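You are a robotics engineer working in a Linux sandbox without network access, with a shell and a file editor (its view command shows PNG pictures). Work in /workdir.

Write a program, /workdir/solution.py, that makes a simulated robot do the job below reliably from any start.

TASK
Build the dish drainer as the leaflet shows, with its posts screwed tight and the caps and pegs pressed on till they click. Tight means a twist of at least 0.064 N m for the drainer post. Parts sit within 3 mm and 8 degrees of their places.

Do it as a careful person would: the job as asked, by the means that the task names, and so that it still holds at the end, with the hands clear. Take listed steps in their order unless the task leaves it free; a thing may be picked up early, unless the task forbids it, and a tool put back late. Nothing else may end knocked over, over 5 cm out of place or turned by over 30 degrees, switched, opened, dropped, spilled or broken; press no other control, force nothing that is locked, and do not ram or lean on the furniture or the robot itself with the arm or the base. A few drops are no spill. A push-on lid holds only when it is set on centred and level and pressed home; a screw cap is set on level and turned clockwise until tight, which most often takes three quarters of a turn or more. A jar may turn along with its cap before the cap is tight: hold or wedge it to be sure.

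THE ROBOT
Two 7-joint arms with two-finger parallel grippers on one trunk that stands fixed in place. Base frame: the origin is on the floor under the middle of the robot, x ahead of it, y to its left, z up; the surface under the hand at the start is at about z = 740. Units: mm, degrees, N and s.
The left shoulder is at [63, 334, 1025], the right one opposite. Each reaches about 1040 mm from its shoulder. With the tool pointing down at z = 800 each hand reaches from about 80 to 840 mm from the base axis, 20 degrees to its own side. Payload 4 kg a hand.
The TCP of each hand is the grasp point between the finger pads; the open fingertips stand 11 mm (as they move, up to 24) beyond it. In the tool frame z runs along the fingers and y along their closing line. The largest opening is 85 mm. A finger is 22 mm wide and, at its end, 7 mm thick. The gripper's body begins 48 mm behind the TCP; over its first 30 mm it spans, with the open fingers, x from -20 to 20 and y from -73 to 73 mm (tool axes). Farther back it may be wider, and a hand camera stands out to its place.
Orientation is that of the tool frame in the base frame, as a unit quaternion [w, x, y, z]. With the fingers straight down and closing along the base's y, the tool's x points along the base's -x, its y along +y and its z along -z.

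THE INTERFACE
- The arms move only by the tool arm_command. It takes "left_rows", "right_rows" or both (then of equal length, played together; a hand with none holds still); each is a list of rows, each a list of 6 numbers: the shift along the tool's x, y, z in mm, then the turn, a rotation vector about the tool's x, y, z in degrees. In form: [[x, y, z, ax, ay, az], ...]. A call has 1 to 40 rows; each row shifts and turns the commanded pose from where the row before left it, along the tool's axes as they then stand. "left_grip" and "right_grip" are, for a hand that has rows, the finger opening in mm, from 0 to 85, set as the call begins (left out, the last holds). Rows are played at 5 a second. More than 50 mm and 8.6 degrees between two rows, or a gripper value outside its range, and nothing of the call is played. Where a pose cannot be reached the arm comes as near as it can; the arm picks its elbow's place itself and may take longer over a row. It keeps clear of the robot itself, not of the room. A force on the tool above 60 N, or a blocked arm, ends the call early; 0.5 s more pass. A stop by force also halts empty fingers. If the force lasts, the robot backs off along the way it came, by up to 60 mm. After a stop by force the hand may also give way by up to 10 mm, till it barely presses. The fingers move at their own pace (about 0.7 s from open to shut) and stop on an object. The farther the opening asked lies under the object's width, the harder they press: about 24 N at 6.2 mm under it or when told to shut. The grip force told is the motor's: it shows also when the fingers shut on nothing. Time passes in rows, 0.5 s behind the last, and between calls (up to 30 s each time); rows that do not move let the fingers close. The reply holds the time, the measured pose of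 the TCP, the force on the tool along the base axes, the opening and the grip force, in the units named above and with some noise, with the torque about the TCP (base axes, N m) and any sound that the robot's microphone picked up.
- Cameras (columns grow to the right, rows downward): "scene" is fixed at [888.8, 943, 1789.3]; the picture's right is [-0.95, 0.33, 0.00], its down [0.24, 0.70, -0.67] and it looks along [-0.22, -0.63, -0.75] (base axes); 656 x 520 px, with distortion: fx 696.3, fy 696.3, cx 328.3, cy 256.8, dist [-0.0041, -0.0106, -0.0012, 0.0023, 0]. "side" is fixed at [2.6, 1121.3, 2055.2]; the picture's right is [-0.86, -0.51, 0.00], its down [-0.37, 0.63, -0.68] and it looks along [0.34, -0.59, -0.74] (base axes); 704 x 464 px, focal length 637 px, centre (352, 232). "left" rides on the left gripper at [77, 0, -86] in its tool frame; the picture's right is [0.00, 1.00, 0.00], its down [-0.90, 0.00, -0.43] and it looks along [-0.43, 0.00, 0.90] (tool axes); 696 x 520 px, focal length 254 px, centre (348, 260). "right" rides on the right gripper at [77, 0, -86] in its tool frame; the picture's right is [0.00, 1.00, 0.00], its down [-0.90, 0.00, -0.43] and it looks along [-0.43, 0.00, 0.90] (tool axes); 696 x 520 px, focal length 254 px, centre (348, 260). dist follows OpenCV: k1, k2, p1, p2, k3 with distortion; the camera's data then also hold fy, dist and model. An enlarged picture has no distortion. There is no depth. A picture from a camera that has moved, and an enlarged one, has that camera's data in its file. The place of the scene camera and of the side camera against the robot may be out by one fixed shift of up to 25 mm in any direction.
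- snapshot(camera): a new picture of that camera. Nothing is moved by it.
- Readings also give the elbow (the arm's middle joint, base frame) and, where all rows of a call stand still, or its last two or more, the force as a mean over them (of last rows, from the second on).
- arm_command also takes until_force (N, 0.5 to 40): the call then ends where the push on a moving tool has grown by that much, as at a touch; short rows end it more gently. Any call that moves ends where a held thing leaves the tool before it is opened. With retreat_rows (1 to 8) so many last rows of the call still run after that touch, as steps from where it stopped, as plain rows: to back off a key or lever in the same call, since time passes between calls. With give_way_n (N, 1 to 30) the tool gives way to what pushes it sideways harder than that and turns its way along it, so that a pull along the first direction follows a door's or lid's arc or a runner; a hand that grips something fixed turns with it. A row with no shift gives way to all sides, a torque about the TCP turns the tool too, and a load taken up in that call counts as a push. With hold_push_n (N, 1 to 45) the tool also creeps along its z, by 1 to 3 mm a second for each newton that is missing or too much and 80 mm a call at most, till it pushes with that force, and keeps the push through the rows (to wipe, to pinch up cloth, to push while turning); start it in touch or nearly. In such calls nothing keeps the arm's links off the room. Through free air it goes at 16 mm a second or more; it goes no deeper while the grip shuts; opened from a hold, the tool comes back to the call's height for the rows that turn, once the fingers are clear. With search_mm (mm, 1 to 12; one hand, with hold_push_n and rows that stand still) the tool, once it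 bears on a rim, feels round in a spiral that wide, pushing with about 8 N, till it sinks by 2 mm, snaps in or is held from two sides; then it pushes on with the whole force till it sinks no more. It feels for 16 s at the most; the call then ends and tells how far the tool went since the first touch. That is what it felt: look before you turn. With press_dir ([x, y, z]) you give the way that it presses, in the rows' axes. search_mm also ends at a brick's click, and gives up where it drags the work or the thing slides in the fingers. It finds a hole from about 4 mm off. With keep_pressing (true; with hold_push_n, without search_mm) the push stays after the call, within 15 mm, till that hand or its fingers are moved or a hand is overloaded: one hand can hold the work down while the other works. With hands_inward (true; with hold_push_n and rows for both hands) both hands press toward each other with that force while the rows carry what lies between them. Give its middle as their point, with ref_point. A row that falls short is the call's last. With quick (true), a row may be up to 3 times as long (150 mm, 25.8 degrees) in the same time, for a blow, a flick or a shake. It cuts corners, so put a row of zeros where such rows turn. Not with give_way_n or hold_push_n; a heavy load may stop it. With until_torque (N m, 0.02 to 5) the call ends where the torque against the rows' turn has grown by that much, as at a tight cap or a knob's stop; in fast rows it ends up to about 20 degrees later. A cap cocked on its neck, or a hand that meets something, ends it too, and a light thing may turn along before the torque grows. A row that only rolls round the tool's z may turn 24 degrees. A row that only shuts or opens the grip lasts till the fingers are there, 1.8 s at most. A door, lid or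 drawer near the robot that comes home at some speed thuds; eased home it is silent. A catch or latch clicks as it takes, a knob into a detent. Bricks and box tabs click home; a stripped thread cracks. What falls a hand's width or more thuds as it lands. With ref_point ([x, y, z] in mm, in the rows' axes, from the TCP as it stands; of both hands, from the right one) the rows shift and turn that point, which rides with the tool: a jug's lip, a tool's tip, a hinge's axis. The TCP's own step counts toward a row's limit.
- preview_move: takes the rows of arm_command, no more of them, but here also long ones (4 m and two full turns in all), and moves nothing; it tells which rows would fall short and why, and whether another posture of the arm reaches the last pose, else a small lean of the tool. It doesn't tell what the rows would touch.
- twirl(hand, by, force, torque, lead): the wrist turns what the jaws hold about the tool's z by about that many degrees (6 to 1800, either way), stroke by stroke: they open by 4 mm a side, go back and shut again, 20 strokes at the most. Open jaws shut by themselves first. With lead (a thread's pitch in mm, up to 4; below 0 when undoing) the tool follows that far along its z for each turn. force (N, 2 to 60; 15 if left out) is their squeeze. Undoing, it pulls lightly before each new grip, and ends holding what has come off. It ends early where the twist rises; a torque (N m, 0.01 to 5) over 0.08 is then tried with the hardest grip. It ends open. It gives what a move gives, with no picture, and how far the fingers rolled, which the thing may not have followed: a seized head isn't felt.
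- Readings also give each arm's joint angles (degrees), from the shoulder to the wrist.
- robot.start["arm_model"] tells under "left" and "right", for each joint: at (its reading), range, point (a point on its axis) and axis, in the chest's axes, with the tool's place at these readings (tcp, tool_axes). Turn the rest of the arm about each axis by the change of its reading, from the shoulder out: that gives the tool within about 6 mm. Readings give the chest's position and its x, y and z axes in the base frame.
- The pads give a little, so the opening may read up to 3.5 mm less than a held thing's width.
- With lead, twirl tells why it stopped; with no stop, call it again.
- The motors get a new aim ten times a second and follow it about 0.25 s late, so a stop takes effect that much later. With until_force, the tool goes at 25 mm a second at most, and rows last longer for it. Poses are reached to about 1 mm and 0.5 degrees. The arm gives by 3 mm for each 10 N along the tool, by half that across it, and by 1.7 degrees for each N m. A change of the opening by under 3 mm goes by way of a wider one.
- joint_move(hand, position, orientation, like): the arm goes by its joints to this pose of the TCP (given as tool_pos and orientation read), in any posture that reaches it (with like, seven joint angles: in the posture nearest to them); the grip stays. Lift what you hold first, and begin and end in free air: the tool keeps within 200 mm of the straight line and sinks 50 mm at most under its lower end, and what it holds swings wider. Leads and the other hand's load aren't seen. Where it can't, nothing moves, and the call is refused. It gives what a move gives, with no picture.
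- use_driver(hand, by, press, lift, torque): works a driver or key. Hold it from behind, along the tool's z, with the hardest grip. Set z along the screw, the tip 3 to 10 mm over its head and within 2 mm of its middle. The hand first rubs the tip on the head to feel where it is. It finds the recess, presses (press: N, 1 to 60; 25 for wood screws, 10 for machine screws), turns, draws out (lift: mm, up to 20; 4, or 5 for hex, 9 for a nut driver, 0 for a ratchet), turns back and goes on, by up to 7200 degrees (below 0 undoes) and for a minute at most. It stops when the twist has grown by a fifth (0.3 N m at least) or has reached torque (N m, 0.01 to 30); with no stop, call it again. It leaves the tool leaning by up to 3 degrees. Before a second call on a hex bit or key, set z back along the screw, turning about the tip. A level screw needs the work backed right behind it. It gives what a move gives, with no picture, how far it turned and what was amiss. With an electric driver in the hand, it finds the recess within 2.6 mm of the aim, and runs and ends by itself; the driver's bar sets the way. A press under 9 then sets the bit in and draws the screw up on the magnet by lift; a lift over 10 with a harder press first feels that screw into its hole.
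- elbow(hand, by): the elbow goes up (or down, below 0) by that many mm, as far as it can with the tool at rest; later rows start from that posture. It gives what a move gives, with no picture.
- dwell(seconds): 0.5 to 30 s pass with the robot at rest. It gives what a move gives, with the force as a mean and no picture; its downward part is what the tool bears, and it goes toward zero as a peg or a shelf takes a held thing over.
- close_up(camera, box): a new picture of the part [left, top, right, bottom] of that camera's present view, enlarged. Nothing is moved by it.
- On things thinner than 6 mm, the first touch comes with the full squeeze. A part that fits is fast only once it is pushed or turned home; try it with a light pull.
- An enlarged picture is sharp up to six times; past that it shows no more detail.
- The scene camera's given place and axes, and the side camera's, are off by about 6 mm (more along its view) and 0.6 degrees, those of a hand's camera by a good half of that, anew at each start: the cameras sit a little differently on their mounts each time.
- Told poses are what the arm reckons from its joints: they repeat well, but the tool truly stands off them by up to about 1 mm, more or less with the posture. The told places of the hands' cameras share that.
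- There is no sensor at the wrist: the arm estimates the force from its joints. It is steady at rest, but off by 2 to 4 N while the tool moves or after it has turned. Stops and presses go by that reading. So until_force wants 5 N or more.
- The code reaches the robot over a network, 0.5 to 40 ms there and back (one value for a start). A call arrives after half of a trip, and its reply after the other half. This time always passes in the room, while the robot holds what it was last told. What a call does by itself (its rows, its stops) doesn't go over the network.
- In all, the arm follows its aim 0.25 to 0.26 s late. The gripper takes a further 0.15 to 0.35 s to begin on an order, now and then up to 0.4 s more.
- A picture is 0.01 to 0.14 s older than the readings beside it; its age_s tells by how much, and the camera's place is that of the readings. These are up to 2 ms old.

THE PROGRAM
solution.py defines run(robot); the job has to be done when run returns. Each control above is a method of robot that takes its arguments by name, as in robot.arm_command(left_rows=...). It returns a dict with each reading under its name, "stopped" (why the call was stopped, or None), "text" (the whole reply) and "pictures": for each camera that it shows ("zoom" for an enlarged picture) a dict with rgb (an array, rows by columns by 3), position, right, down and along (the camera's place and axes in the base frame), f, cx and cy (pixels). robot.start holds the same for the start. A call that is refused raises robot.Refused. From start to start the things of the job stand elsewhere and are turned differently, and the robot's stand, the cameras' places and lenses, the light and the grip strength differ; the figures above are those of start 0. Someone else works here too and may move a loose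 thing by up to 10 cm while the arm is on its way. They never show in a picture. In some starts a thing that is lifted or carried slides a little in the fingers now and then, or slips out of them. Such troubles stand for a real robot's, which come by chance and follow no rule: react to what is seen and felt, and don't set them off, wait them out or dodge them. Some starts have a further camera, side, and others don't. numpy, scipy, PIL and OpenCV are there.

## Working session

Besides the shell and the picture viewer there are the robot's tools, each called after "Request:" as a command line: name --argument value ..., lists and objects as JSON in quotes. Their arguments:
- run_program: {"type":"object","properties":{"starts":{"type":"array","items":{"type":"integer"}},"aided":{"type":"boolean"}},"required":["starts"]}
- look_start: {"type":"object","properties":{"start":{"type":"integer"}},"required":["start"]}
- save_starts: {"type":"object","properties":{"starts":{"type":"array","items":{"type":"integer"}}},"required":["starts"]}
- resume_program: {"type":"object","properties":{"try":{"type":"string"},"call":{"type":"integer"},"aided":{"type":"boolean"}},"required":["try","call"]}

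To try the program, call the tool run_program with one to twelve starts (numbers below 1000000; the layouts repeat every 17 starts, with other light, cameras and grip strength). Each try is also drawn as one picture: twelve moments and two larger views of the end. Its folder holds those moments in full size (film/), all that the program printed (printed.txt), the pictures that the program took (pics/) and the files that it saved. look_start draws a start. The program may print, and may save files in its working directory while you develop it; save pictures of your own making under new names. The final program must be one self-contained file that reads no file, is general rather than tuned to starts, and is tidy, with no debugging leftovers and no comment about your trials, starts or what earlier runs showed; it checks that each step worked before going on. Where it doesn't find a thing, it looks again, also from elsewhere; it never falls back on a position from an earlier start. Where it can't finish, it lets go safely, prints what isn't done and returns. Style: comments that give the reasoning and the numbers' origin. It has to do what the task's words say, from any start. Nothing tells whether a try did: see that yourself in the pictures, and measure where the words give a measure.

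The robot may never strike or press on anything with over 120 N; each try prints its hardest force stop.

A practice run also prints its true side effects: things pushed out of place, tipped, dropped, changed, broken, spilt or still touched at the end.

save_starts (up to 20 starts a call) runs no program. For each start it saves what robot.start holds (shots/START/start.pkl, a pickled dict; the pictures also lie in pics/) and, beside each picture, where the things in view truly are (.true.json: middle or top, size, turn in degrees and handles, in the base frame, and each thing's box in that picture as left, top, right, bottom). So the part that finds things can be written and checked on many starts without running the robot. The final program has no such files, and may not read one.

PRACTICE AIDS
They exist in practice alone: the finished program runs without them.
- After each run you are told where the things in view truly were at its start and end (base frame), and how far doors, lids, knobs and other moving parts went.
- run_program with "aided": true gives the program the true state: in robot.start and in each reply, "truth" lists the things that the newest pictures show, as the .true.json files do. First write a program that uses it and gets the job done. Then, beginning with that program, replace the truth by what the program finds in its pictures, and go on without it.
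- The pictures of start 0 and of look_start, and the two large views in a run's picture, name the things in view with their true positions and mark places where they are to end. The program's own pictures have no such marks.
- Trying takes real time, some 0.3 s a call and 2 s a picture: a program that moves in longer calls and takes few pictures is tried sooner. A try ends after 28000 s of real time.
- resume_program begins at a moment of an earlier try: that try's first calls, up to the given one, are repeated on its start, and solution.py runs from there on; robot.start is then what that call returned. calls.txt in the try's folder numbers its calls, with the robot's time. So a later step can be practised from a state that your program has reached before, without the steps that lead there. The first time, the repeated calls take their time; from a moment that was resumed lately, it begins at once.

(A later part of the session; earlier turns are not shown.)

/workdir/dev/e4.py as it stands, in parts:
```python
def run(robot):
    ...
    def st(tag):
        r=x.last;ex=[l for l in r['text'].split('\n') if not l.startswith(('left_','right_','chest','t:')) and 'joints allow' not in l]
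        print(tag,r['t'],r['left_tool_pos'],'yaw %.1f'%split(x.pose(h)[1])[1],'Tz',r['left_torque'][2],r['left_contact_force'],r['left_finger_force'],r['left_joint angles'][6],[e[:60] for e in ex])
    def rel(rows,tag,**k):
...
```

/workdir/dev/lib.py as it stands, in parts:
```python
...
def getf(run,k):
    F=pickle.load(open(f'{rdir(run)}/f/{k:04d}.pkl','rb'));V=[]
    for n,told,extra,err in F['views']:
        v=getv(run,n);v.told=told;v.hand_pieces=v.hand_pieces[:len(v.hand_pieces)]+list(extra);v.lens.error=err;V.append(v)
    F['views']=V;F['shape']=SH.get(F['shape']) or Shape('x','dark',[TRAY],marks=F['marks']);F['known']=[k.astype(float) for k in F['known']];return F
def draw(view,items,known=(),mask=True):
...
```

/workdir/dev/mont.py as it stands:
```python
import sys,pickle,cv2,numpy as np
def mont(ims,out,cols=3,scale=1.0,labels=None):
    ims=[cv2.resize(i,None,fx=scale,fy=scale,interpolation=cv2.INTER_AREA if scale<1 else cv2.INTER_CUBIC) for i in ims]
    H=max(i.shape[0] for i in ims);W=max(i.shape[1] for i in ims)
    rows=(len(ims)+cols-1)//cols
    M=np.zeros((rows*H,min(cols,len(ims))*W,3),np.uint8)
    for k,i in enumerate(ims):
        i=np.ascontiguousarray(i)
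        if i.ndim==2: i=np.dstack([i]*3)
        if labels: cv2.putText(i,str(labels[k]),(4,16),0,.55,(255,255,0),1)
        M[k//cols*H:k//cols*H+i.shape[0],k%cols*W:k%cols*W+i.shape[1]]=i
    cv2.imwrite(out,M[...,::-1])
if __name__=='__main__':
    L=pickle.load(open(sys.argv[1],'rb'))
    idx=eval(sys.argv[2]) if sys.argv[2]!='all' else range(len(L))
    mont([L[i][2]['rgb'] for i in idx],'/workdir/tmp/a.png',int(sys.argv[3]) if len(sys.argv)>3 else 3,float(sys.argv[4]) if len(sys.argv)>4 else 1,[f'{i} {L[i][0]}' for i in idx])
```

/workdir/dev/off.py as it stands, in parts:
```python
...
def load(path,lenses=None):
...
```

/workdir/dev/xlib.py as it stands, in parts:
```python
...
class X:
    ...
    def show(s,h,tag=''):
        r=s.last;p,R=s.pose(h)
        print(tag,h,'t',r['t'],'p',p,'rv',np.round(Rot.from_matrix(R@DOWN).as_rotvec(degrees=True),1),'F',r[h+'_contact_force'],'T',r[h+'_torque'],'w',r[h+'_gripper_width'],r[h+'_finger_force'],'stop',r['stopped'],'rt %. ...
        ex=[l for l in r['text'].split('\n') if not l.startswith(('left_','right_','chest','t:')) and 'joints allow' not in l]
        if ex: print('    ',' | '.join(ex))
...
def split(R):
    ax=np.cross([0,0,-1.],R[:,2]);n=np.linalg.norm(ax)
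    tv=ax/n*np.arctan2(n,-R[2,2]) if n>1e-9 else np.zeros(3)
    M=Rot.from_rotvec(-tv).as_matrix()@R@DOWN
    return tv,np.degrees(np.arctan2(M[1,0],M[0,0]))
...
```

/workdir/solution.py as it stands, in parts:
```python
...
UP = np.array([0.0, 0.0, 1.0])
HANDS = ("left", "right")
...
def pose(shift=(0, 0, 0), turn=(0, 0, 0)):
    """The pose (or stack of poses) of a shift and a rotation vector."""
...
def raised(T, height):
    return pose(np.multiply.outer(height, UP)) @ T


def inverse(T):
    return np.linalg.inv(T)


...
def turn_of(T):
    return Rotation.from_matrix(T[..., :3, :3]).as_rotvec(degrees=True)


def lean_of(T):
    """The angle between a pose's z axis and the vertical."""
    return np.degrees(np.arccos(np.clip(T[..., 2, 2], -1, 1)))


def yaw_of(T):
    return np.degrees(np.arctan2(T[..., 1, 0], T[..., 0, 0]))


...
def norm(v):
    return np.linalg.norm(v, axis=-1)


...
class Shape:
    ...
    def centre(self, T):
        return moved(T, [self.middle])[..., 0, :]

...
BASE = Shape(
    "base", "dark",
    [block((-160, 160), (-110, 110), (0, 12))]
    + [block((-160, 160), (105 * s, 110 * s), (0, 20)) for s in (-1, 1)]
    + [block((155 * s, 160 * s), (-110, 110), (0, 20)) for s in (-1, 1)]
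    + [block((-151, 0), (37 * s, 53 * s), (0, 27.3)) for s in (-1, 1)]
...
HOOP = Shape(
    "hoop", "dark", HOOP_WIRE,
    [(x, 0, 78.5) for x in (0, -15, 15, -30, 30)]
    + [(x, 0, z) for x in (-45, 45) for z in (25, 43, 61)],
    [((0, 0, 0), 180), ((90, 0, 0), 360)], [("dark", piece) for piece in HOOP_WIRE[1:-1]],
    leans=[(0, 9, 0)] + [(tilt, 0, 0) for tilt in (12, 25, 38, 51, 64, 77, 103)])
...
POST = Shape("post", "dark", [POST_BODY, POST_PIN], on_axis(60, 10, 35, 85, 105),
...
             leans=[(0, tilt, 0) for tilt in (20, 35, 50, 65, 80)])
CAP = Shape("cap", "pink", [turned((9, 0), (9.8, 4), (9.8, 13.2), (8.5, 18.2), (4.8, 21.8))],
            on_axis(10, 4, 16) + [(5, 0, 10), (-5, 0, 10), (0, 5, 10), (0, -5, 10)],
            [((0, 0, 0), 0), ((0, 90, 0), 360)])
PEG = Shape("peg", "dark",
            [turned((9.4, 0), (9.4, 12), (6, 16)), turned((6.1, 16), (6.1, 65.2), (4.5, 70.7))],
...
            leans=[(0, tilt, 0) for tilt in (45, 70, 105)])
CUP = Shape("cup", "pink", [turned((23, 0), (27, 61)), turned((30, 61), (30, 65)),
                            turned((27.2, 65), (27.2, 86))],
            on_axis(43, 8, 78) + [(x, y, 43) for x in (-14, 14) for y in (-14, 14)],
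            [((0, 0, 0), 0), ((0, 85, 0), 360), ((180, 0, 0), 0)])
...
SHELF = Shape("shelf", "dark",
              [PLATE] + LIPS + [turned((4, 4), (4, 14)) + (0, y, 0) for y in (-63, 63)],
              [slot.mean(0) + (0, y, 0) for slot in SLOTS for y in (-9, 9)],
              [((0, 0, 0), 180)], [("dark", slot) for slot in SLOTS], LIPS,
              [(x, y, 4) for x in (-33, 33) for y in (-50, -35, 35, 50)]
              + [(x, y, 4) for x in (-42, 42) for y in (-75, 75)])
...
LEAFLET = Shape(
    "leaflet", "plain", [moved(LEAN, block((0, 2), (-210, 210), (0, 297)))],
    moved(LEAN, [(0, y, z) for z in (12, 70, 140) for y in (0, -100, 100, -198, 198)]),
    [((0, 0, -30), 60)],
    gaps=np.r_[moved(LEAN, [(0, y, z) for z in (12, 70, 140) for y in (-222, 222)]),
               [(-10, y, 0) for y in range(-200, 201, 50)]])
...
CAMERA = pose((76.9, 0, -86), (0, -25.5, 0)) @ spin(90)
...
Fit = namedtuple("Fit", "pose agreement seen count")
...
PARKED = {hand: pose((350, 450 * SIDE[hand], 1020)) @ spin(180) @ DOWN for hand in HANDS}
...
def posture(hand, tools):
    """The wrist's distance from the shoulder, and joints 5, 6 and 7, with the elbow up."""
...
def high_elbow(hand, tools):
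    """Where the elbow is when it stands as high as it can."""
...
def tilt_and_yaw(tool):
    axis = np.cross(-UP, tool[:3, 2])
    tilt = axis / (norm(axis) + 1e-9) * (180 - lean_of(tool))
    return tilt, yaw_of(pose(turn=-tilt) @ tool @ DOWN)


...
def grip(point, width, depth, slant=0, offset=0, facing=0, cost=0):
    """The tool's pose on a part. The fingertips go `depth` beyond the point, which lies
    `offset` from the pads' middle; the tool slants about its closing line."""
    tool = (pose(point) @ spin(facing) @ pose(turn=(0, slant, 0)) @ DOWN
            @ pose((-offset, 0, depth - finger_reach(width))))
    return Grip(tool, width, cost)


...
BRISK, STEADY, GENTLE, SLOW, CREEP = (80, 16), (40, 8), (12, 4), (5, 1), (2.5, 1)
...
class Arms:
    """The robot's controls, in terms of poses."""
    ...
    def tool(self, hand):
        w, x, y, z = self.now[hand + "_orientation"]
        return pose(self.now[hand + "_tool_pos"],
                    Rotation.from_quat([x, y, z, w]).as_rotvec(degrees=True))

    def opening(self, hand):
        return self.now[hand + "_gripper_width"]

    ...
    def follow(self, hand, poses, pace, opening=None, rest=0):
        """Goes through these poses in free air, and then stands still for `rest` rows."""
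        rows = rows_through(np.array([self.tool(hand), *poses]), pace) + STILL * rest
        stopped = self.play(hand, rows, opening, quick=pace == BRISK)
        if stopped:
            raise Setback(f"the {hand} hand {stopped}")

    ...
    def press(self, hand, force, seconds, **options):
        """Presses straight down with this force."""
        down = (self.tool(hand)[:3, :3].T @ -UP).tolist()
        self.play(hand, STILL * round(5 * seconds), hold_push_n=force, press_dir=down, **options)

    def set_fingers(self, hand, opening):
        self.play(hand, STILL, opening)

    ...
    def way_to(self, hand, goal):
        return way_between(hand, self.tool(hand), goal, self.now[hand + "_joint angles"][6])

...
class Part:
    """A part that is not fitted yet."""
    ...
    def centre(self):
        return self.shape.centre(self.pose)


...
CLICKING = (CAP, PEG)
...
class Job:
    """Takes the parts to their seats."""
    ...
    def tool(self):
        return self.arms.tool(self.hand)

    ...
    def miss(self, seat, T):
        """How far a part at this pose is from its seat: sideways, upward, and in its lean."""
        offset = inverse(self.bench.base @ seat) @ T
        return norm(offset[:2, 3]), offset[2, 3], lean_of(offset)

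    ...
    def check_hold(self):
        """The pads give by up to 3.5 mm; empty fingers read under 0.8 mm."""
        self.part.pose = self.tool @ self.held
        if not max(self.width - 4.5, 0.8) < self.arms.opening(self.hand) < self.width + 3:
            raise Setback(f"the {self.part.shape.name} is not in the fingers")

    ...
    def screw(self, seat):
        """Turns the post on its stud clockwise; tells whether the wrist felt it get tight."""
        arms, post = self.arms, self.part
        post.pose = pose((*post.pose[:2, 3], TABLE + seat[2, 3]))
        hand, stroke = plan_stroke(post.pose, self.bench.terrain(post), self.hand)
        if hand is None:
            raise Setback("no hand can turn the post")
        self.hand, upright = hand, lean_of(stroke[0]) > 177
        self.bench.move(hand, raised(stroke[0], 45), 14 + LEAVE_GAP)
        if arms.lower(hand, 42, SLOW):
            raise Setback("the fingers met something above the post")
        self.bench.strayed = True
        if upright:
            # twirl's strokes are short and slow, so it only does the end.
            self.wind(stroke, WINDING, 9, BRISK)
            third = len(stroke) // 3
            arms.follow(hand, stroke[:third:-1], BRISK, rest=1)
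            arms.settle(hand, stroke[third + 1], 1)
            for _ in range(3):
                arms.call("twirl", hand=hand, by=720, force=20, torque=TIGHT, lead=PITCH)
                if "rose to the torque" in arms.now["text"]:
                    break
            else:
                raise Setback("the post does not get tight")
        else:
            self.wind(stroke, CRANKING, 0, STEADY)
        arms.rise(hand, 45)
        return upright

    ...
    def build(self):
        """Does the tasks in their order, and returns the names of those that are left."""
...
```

```bash
cd /workdir && cat > dev/hooks.py <<'E'


# ======== DEV HOOKS
import pickle, os, time, sys, json, traceback, inspect, gzip
np.set_printoptions(precision=1, suppress=True, linewidth=200)
class D: n=0; t=0; pic=0; job=None; fit=0; views=[]; quiet=0; t0=time.time(); takes={}
LOG=open('log.txt','w',buffering=1)
def log(*a): _print('%4d %6.1f'%(D.n,D.t),*a,file=LOG)
_print=print
def print(*a,**k): _print(*a,**k);log('PRINT',*a)
def ps(T): return '%s %s'%(T[:3,3],turn_of(T))
def tl(T):
    t,y=tilt_and_yaw(T);return '%s y%.0f t%s'%(T[:3,3],y,t[:2].round())
class Rob:
    def __init__(s,r): s.r=r;s.start=r.start;s.Refused=r.Refused
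    def __getattr__(s,name):
        def f(**k):
            r=getattr(s.r,name)(**k);D.n+=1
            if name not in('snapshot','close_up'):
                D.t=r['t'];h=k.get('hand') or ('left' if 'left_rows' in k else 'right')
                ex=[l for l in r['text'].split('\n') if not l.startswith(('left_','right_','chest','t:')) and 'joints allow' not in l]
                w,x,y,z=r[h+'_orientation'];T=pose(r[h+'_tool_pos'],Rotation.from_quat([x,y,z,w]).as_rotvec(degrees=True))
                st=[fr.function for fr in inspect.stack(0)[2:9] if fr.function not in('ask','call','play','follow')][:2]
                log(h[0],'/'.join(st),len(k.get(h+'_rows',[])) or name,{a:b for a,b in k.items() if a in('hold_push_n','search_mm',h+'_grip')} or '',tl(T),'F',r[h+'_contact_force'],'w',r[h+'_gripper_width'],r[h+'_finger_force'],'j7 %.0f ey %.0f'%(r[h+'_joint angles'][6],r[h+'_elbow'][1]),'!! '+' | '.join(ex) if ex else '')
            elif 'heard' in r['text']: log('picture !!',r['text'][-80:])
            return r
        return f
_look=Arms.look
def look(s,hand,points=None):
    v=_look(s,hand,points);v.n=D.n;v.hand=hand
    os.makedirs('v',exist_ok=True)
    pickle.dump(v.__dict__|{'lens':v.lens.__dict__,'signs':None},open('v/%04d.pkl'%D.n,'wb'))
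    log('look',hand,'f%.0f'%v.focal);return v
Arms.look=look
SH={s.name:s for s in (BASE,HOOP,POST,CAP,PEG,CUP,SHELF,LEAFLET)}
_fit=fit
def fit(shape,guess,views,spread,axes=None,known=()):
    f=_fit(shape,guess,views,spread,axes,known);who=inspect.stack(0)[1].function
    if who=='<genexpr>': who='slid'
    if who not in('find','find_drainer','refit_cap'):
        D.fit+=1;d=shape.centre(f.pose)-shape.centre(guess);r=turn_of(f.pose@inverse(guess))
        if axes is not None: d,r=d@axes[:3,:3],r@axes[:3,:3]
        log('  fit#%d'%D.fit,who,shape.name,[v.n for v in views],'a%.2f n%d'%(f.agreement,f.count),'c',shape.centre(f.pose),'lean %.1f'%lean_of(f.pose),'d',d,r)
        os.makedirs('f',exist_ok=True)
        pickle.dump(dict(shape=shape.name,marks=shape.marks if shape.name not in SH else None,screens=shape.screens,guess=guess,views=[(v.n,v.told,v.hand_pieces[8:],v.lens.error) for v in views],spread=spread,axes=axes,known=[k.astype(np.float32) for k in known],pose=f.pose),open('f/%04d.pkl'%D.fit,'wb'))
    return f
def fs(shape,f): return 'a%.2f n%d c%s lean %.0f'%(f.agreement,f.count,shape.centre(f.pose),lean_of(f.pose))
_find=find
def find(shape,views,area,known,wanted,fallen=False):
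    t=time.time();r=_find(shape,views,area,known,wanted,fallen)
    log('  find',shape.name,fallen,[v.n for v in views][:4],'%.0fs'%(time.time()-t),' | '.join(fs(shape,f) for f in r));return r
find.__name__='find'
def wrap(cls,name,show):
    old=getattr(cls,name)
    def new(s,*a,**k):
        t=time.time();r=old(s,*a,**k);log('  >',name,show(s,r,*a,**k),'%.0fs'%(time.time()-t) if name=='plan' else '');return r
    setattr(cls,name,new)
wrap(Bench,'examine',lambda s,r,p:'%s %s c%s lean %.0f yaw %.0f'%(r,p.shape.name,p.centre,lean_of(p.pose),yaw_of(p.pose)))
wrap(Bench,'find_drainer',lambda s,r,*a:'%s %s'%(r,r and ps(s.base)))
wrap(Job,'plan',lambda s,m,goal,entry:(m.hand,round(m.cost,1),m.goal is goal or ps(m.goal),tl(m.pick),ps(m.grip.tool),m.gap))
wrap(Job,'sits',lambda s,r,seat,T,h=4:'%s %s %s'%(inspect.stack(0)[2].function,r,np.array(s.miss(seat,T))))
def state(j):
    b=j.bench
    return dict(n=D.n,table=b.table,ground=b.ground,base=b.base,leaflet=b.leaflet,loose=[(p.shape.name,p.pose) for p in b.loose],fitted=[(s.name,T) for s,T in b.fitted],lenses={h:l.__dict__ for h,l in j.arms.lenses.items()},clicks=j.arms.clicks)
def restore(j,S):
    b=j.bench;b.table,b.ground,b.base,b.leaflet=S['table'],S['ground'],S['base'],S['leaflet'];D.n=S['n']
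    b.loose=[Part(SH[n],T) for n,T in S['loose']];b.fitted=[(SH[n],T) for n,T in S['fitted']];j.clicks=j.arms.clicks=S.get('clicks',0)
    for h in HANDS: j.arms.lenses[h].__dict__.update(S['lenses'][h])
    D.skip=len(b.fitted);b.survey=lambda:None
D.skip=0
_install=Job.install
class Stop(BaseException): pass
def install(s,step,seat):
    if D.skip: D.skip-=1;return
    pickle.dump(state(s),gzip.open('state%04d.gz'%D.n,'wb'))
    log('==== install',step.shape.name,len(s.bench.fitted),'real %.0f'%(time.time()-D.t0))
    if not s.bench.fitted: log('parts',*['\n      %s %s lean %.0f'%(p.shape.name,p.centre,lean_of(p.pose)) for p in s.bench.loose],'\n base',ps(s.bench.base),'leaflet',ps(s.bench.leaflet),[ps(l.error) for l in s.arms.lenses.values()])
    if len(s.bench.fitted)>=CFG.get('stop',99): raise Stop
    if step.shape.name in CFG.get('omit',()): return
    return _install(s,step,seat)
Job.install=install
_take=Job.take
def take(s,move):
    _take(s,move);name=s.part.shape.name;k=D.takes[name]=D.takes.get(name,0)+1
    if k in CFG.get('drop',{}).get(name,()):
        g=np.random.default_rng(int(abs(s.tool[0,3]*1000)));h=g.uniform(*CFG.get('height',(0,20)));d=g.normal(size=2)*CFG.get('aside',3)
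        log('DROP',name,'%.0f'%(24+h),d);s.arms.follow(s.hand,[raised(s.tool,h),pose((*d,h))@s.tool],GENTLE)
        s.arms.set_fingers(s.hand,s.width+14);s.arms.set_fingers(s.hand,0);s.check_hold()
Job.take=take
_persist=Job.persist
def persist(s,action):
    r=_persist(s,action)
    if not r and CFG.get('goon'): print('GAVE UP, going on');return True
    return r
Job.persist=persist
_init=Job.__init__
def init(s,robot):
    _init(s,Rob(robot));D.job=s
    if CFG.get('resume'): restore(s,pickle.load(gzip.open(CFG['resume'])))
Job.__init__=init
_run=run
def run(robot):
    try: _run(robot)
    except Stop: pass
    except Exception: _print(traceback.format_exc()[-900:]);log(traceback.format_exc())
    print('end t %.0f real %.0f calls %d'%(D.t,time.time()-D.t0,D.n))
E
cat > build.sh <<'E'
#!/bin/bash
# ./build.sh            final program
# ./build.sh '{"stop":3}'   dev build with that config (stop, resume, drop{name:[k]}, height, aside, goon, omit)
cd /workdir; cat src/[a-f]_*.py > solution.py
if [ -n "$1" ]; then printf '\n\nCFG = %s\n' "$1" >> solution.py; cat dev/hooks.py >> solution.py; fi
python3 -m py_compile solution.py && rm -rf __pycache__
E
sed -i "s/Shape('x','dark',\[TRAY\],marks=F\['marks'\])/Shape('x','dark',[TRAY],marks=F['marks'],screens=F.get('screens',()))/" dev/lib.py
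cat > dev/mock.py <<'E'
# runs the dev build on an ideal robot with grey pictures; vision is faked unless 'blind'
import sys,os,pickle,gzip
os.makedirs('/workdir/tmp/mock',exist_ok=True);os.chdir('/workdir/tmp/mock')
exec(open('/workdir/solution.py').read())
mode=sys.argv[1]
class R:
    class Refused(Exception): pass
    def __init__(s):
        s.T={h:PARKED[h].copy() for h in HANDS};s.w={h:85. for h in HANDS};s.t=0;s.start=s.rep()
    def rep(s,text='',stopped=None):
        r=dict(t=s.t,text=text,stopped=stopped)
        for h,T in s.T.items():
            x,y,z,w=Rotation.from_matrix(T[:3,:3]).as_quat()
            r|={h+'_tool_pos':T[:3,3].tolist(),h+'_orientation':[w,x,y,z],h+'_gripper_width':s.w[h],h+'_finger_force':0,h+'_contact_force':[0,0,0],h+'_joint angles':[0]*6+[posture(h,T).roll],h+'_elbow':high_elbow(h,T).tolist()}
        return r
    def arm_command(s,**k):
        text=''
        for h in HANDS:
            if h+'_rows' in k:
                assert 1<=len(k[h+'_rows'])<=40
                for row in k[h+'_rows']:
                    q=3 if k.get('quick') else 1
                    assert norm(np.array(row[:3]))<=50*q and norm(np.array(row[3:]))<=8.6*q,row
                    s.T[h]=s.T[h]@pose(row[:3],row[3:]);s.t+=.2
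                if h+'_grip' in k:
                    j=D.job;s.w[h]=max(k[h+'_grip'],j.width if j.bench.busy==h else 14 if k[h+'_grip']<10 and j.part and j.part.shape is POST else 0)
                    if mode=='slip' and np.random.rand()<.1: s.w[h]=k[h+'_grip']
                if k.get('hold_push_n',0)>=(20 if np.random.rand()<.5 else 30) and D.job.part.shape in CLICKING: text='heard: snap'
        s.t+=.5;return s.rep(text)
    def twirl(s,**k): return s.rep('rose to the torque')
    def elbow(s,**k): return s.rep()
    def snapshot(s,camera,box=None):
        e=s.T[camera]@CAMERA;p=dict(rgb=np.full((520,696,3),100,np.uint8),f=254.,cx=348,cy=260,right=e[:3,0],down=e[:3,1],along=e[:3,2])
        return dict(text='',pictures={camera:p,'zoom':p})
    close_up=snapshot
if mode!='blind':
    CFG['resume']=sys.argv[2]
    def fit(shape,guess,views,spread,axes=None,known=()): return Fit(guess,.9,100,90)
    def refit_cap(f,v): return f
    def pin_end(T,v): return T
elif len(sys.argv)>2: CFG['resume']=sys.argv[2]
run(R())
E
./build.sh '{}' && S=$(ls runs/014_start17/state*.gz | head -1) && time python3 dev/mock.py ok /workdir/$S; time python3 dev/mock.py slip /workdir/$S | sort | uniq -c
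```

```text
The dish drainer is built.
end t 878 real 16 calls 793
      1 Not done: post 1, post 2, post 3, post 4, shelf 1, cap 1, cap 2, cap 3, cap 4, peg 1, peg 2, cup 1, making sure of the clicks, getting the hands clear.
     11 Setback: the drainer was not found.
      1 Setback: the post is not between the fingers.
      1 end t 809 real 25 calls 976
real	0m16.743s
user	0m16.170s
sys	0m0.661s

real	0m25.318s
user	0m24.774s
sys	0m1.047s
```

```bash
cd /workdir; ls; wc -l src/*.py; cat build.sh; cat src/a_shapes.py
```

```text
build.sh
dev
mk.sh
pics
runs
shots
solution.py
src
start0
tmp
  241 src/a_shapes.py
  381 src/b_vision.py
  353 src/c_plan.py
  151 src/d_arms.py
  356 src/e_bench.py
  416 src/f_job.py
 1898 total
#!/bin/bash
# ./build.sh            final program
# ./build.sh '{"stop":3}'   dev build with that config (stop, resume, drop{name:[k]}, height, aside, goon, omit)
cd /workdir; cat src/[a-f]_*.py > solution.py
if [ -n "$1" ]; then printf '\n\nCFG = %s\n' "$1" >> solution.py; cat dev/hooks.py >> solution.py; fi
python3 -m py_compile solution.py && rm -rf __pycache__
"""Builds the dish drainer in the leaflet's order: hoops, posts, shelf, caps, pegs, cup.

Every part has a small model of convex pieces. The models are fitted to the edges in the
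hand cameras' pictures and drawn into a height map, against which grasps and paths are
checked. Each part is looked at again before the grasp, in the hand, and on its place.
Units are mm, degrees, N and s; a pose is a 4 x 4 matrix in the robot's base frame.
"""
import contextlib
import functools
import itertools
from collections import namedtuple

import cv2
import numpy as np
from scipy.optimize import least_squares
from scipy.spatial import ConvexHull
from scipy.spatial.distance import cdist
from scipy.spatial.transform import Rotation, Slerp

UP = np.array([0.0, 0.0, 1.0])
HANDS = ("left", "right")
TABLE = 740.0
BOARD = TABLE + 8
# What a fallen part may lie on: table, board, tray, hoop rack, rail, and the fitted shelf.
LEVELS = TABLE + np.array([0, 8, 12, 22, 27, 132])


# ---------------------------------------------------------------------------- poses

def pose(shift=(0, 0, 0), turn=(0, 0, 0)):
    """The pose (or stack of poses) of a shift and a rotation vector."""
    shift, turn = np.broadcast_arrays(np.asarray(shift, float), np.asarray(turn, float))
    result = np.zeros(shift.shape[:-1] + (4, 4))
    matrices = Rotation.from_rotvec(np.radians(turn).reshape(-1, 3)).as_matrix()
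    result[..., :3, :3] = matrices.reshape(shift.shape + (3,))
    result[..., :3, 3] = shift
    result[..., 3, 3] = 1
    return result


def spin(degrees):
    return pose(turn=np.multiply.outer(degrees, UP))


def raised(T, height):
    return pose(np.multiply.outer(height, UP)) @ T


def inverse(T):
    return np.linalg.inv(T)


def moved(T, points):
    """Points (n x 3) carried by a pose, or by each of a stack of poses."""
    return np.asarray(points, float) @ np.swapaxes(T[..., :3, :3], -1, -2) + T[..., None, :3, 3]


def turn_of(T):
    return Rotation.from_matrix(T[..., :3, :3]).as_rotvec(degrees=True)


def lean_of(T):
    """The angle between a pose's z axis and the vertical."""
    return np.degrees(np.arccos(np.clip(T[..., 2, 2], -1, 1)))


def yaw_of(T):
    return np.degrees(np.arctan2(T[..., 1, 0], T[..., 0, 0]))


def levelled(T):
    return pose(T[:3, 3]) @ spin(yaw_of(T))


def norm(v):
    return np.linalg.norm(v, axis=-1)


def wrapped(degrees):
    return (degrees + 180) % 360 - 180


def apart(A, B):
    """The distance and the angle between two poses."""
    return norm(A[..., :3, 3] - B[..., :3, 3]), norm(turn_of(inverse(A) @ B))


def angle_between(a, b):
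    return np.degrees(np.arccos(np.clip((a * b).sum(-1) / (norm(a) * norm(b) + 1e-9), -1, 1)))


# ---------------------------------------------------------------------------- models

def block(x, y, z):
    return np.array(list(itertools.product(x, y, z)), float)


def turned(*profile):
    """A convex body of revolution about z, from (radius, height) pairs."""
    a = np.linspace(0, 2 * np.pi, 32, endpoint=False)
    return np.concatenate([np.c_[r * np.cos(a), r * np.sin(a), 0 * a + z] for r, z in profile])


def wire(path, radius):
    """The pieces of a round wire along a path in the xz plane."""
    pieces = []
    for (x0, z0), (x1, z1) in zip(path, path[1:]):
        along = pose((x0, 0, z0), (0, np.degrees(np.arctan2(x1 - x0, z1 - z0)), 0))
        pieces.append(moved(along, turned((radius, 0), (radius, np.hypot(x1 - x0, z1 - z0)))))
    return pieces


class Shape:
    """A kind of thing. Its origin is the middle of its underside, with z up as assembled.

    solids:  convex pieces that take up room
    marks:   (colour, convex piece) pairs whose outlines show in a picture
    screens: pieces that may hide the marks
    cores:   points that have the thing's colour from every side; gaps: points that lack it
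    rests:   (rotation vector, yaw period) of each way in which it can stand or lie on a table
    leans:   rotation vectors of ways in which it can lean on other things after a fall
    """

    def __init__(self, name, colour, solids, cores=(), rests=(), marks=None, screens=(), gaps=(),
                 leans=()):
        self.name, self.colour, self.solids, self.screens = name, colour, solids, screens
        self.marks = [(colour, piece) for piece in solids] if marks is None else marks
        self.cores, self.gaps = np.reshape(cores, (-1, 3)), np.reshape(gaps, (-1, 3))
        self.vertices = np.concatenate(solids)
        self.middle = (self.vertices.min(0) + self.vertices.max(0)) / 2
        self.radius = norm(self.vertices - self.middle).max()
        self.faces = [np.unique(ConvexHull(piece).equations.round(5), axis=0) for piece in solids]
        self.rests = [(self.set_down(pose(turn=turn), 0), period) for turn, period in rests]
        self.leans = [(self.set_down(pose(turn=turn), 0), 360) for turn in leans]

    def set_down(self, T, support):
        return raised(T, support - moved(T, self.vertices)[:, 2].min())

    def centre(self, T):
        return moved(T, [self.middle])[..., 0, :]

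    def pieces(self, T):
        return [moved(T, piece) for piece in self.solids]


def on_axis(*heights):
    return [(0, 0, z) for z in heights]


# All sizes below were measured in close-ups of the parts, from several sides.
HOLES = [(-138 + 31 * k, y, 27.3) for k in range(5) for y in (-45, 45)]
STUDS = [(x, y, 26.5) for x in (138, 40) for y in (-88, 88)]
# The tray's edges are rounded; this is the piece that has the same outline.
TRAY = np.r_[block((-159.6, 159.6), (-109.6, 109.6), (3.3,)),
             block((-160.3, 160.3), (-110.3, 110.3), (18.5,))]
HOLE_MARKS = [("dark", turned((3, 0)) + hole) for hole in HOLES]
BASE = Shape(
    "base", "dark",
    [block((-160, 160), (-110, 110), (0, 12))]
    + [block((-160, 160), (105 * s, 110 * s), (0, 20)) for s in (-1, 1)]
    + [block((155 * s, 160 * s), (-110, 110), (0, 20)) for s in (-1, 1)]
    + [block((-151, 0), (37 * s, 53 * s), (0, 27.3)) for s in (-1, 1)]
    + [turned((9.5, 0), (9.5, 17), (3, 26.5)) + (x, y, 0) for x, y, _ in STUDS],
    HOLES, [((0, 0, 0), 360)], HOLE_MARKS + [("plain", TRAY)],
    gaps=[(x + 12, y, z) for x, y, z in HOLES] + [(x, 0.75 * y, z) for x, y, z in HOLES[::3]])

HOOP_HALF = [(45, 0), (45, 15), (45, 64), (42.7, 71.2), (38, 76), (30.5, 78.5)]
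HOOP_WIRE = wire(HOOP_HALF + [(-x, z) for x, z in HOOP_HALF[::-1]], 2.85)
# The lowest 15 mm of the legs are mostly hidden in a rail, so they are no marks.
HOOP = Shape(
    "hoop", "dark", HOOP_WIRE,
    [(x, 0, 78.5) for x in (0, -15, 15, -30, 30)]
    + [(x, 0, z) for x in (-45, 45) for z in (25, 43, 61)],
    [((0, 0, 0), 180), ((90, 0, 0), 360)], [("dark", piece) for piece in HOOP_WIRE[1:-1]],
    leans=[(0, 9, 0)] + [(tilt, 0, 0) for tilt in (12, 25, 38, 51, 64, 77, 103)])
# Above a rail and well under the bar, the legs stand where their holes are, however it leans.
HOOP_ANKLES = [turned((2.85, 16), (2.85, 34)) + (x, 0, 0) for x in (-45, 45)]

POST_PIN = turned((4, 110), (4, 126), (2.5, 128))
POST_BODY = turned((7, 0), (7, 110))
POST = Shape("post", "dark", [POST_BODY, POST_PIN], on_axis(60, 10, 35, 85, 105),
             [((0, 0, 0), 0), ((0, 90, 0), 360)], [("dark", POST_BODY)], [POST_PIN],
             leans=[(0, tilt, 0) for tilt in (20, 35, 50, 65, 80)])

CAP = Shape("cap", "pink", [turned((9, 0), (9.8, 4), (9.8, 13.2), (8.5, 18.2), (4.8, 21.8))],
            on_axis(10, 4, 16) + [(5, 0, 10), (-5, 0, 10), (0, 5, 10), (0, -5, 10)],
            [((0, 0, 0), 0), ((0, 90, 0), 360)])

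PEG = Shape("peg", "dark",
            [turned((9.4, 0), (9.4, 12), (6, 16)), turned((6.1, 16), (6.1, 65.2), (4.5, 70.7))],
            on_axis(35, 6, 20, 50, 62), [((0, 0, 0), 0), ((0, 87, 0), 360)],
            leans=[(0, tilt, 0) for tilt in (45, 70, 105)])

CUP = Shape("cup", "pink", [turned((23, 0), (27, 61)), turned((30, 61), (30, 65)),
                            turned((27.2, 65), (27.2, 86))],
            on_axis(43, 8, 78) + [(x, y, 43) for x in (-14, 14) for y in (-14, 14)],
            [((0, 0, 0), 0), ((0, 85, 0), 360), ((180, 0, 0), 0)])

SLOTS = [block((x - 1.83, x + 1.83), (y - 14.85, y + 14.85), (4,))
         for x in (-39.5, 39.5, -48.5, 48.5) for y in (-17.55, 17.55, -52.55, 52.55)]
LIPS = [block((61 * s, 64 * s), (-67, 67), (4, 22)) for s in (-1, 1)]
PLATE = block((-64, 64), (-103, 103), (0, 4))
SHELF = Shape("shelf", "dark",
              [PLATE] + LIPS + [turned((4, 4), (4, 14)) + (0, y, 0) for y in (-63, 63)],
              [slot.mean(0) + (0, y, 0) for slot in SLOTS for y in (-9, 9)],
              [((0, 0, 0), 180)], [("dark", slot) for slot in SLOTS], LIPS,
              [(x, y, 4) for x in (-33, 33) for y in (-50, -35, 35, 50)]
              + [(x, y, 4) for x in (-42, 42) for y in (-75, 75)])

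# An A3 sheet that leans back on its stand and faces the robot, to within 30 degrees.
LEAN = pose(turn=(0, 30, 0))
LEAFLET = Shape(
    "leaflet", "plain", [moved(LEAN, block((0, 2), (-210, 210), (0, 297)))],
    moved(LEAN, [(0, y, z) for z in (12, 70, 140) for y in (0, -100, 100, -198, 198)]),
    [((0, 0, -30), 60)],
    gaps=np.r_[moved(LEAN, [(0, y, z) for z in (12, 70, 140) for y in (-222, 222)]),
               [(-10, y, 0) for y in range(-200, 201, 50)]])


def finger_reach(opening):
    """How far the fingertips stand beyond the TCP: they swing on links 57 mm long."""
    return 24 - 0.95 * (57 - np.sqrt(57 ** 2 - (opening / 2 - 5) ** 2))


def gripper_pieces(opening):
    """The fingers, and the rest of the hand, as convex pieces in the tool frame."""
    tip, pad = finger_reach(opening), opening / 2
    fingers, body = [], []
    for s in (-1, 1):
        fingers += [block((-11, 11), (s * pad, s * (pad + 7)), (tip - 6.5, tip)),
                    block((-11, 11), (s * pad, s * (pad + 13.5)), (tip - 38, tip - 6.5))]
        knuckle = block((-14, 14), (s * (pad + 4), s * (pad + 31)), (tip - 46,))
        body += [np.r_[block((-11, 11), (s * pad, s * (pad + 15)), (tip - 28,)), knuckle],
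                 np.r_[knuckle, block((-20, 20), (s * 10, s * 73), (-80, -68))]]
    body += [block((-20, 20), (-42, 42), (-102, -52)),
             block((-56, -34), (-25, 25), (-124, -86)),
             turned((44, -100), (48, -330))]
    return fingers, body


CAMERA_PIECES = [block((40, 100), (-16, 16), (-120, -83)), block((36, 80), (-48, 48), (-175, -138))]
```

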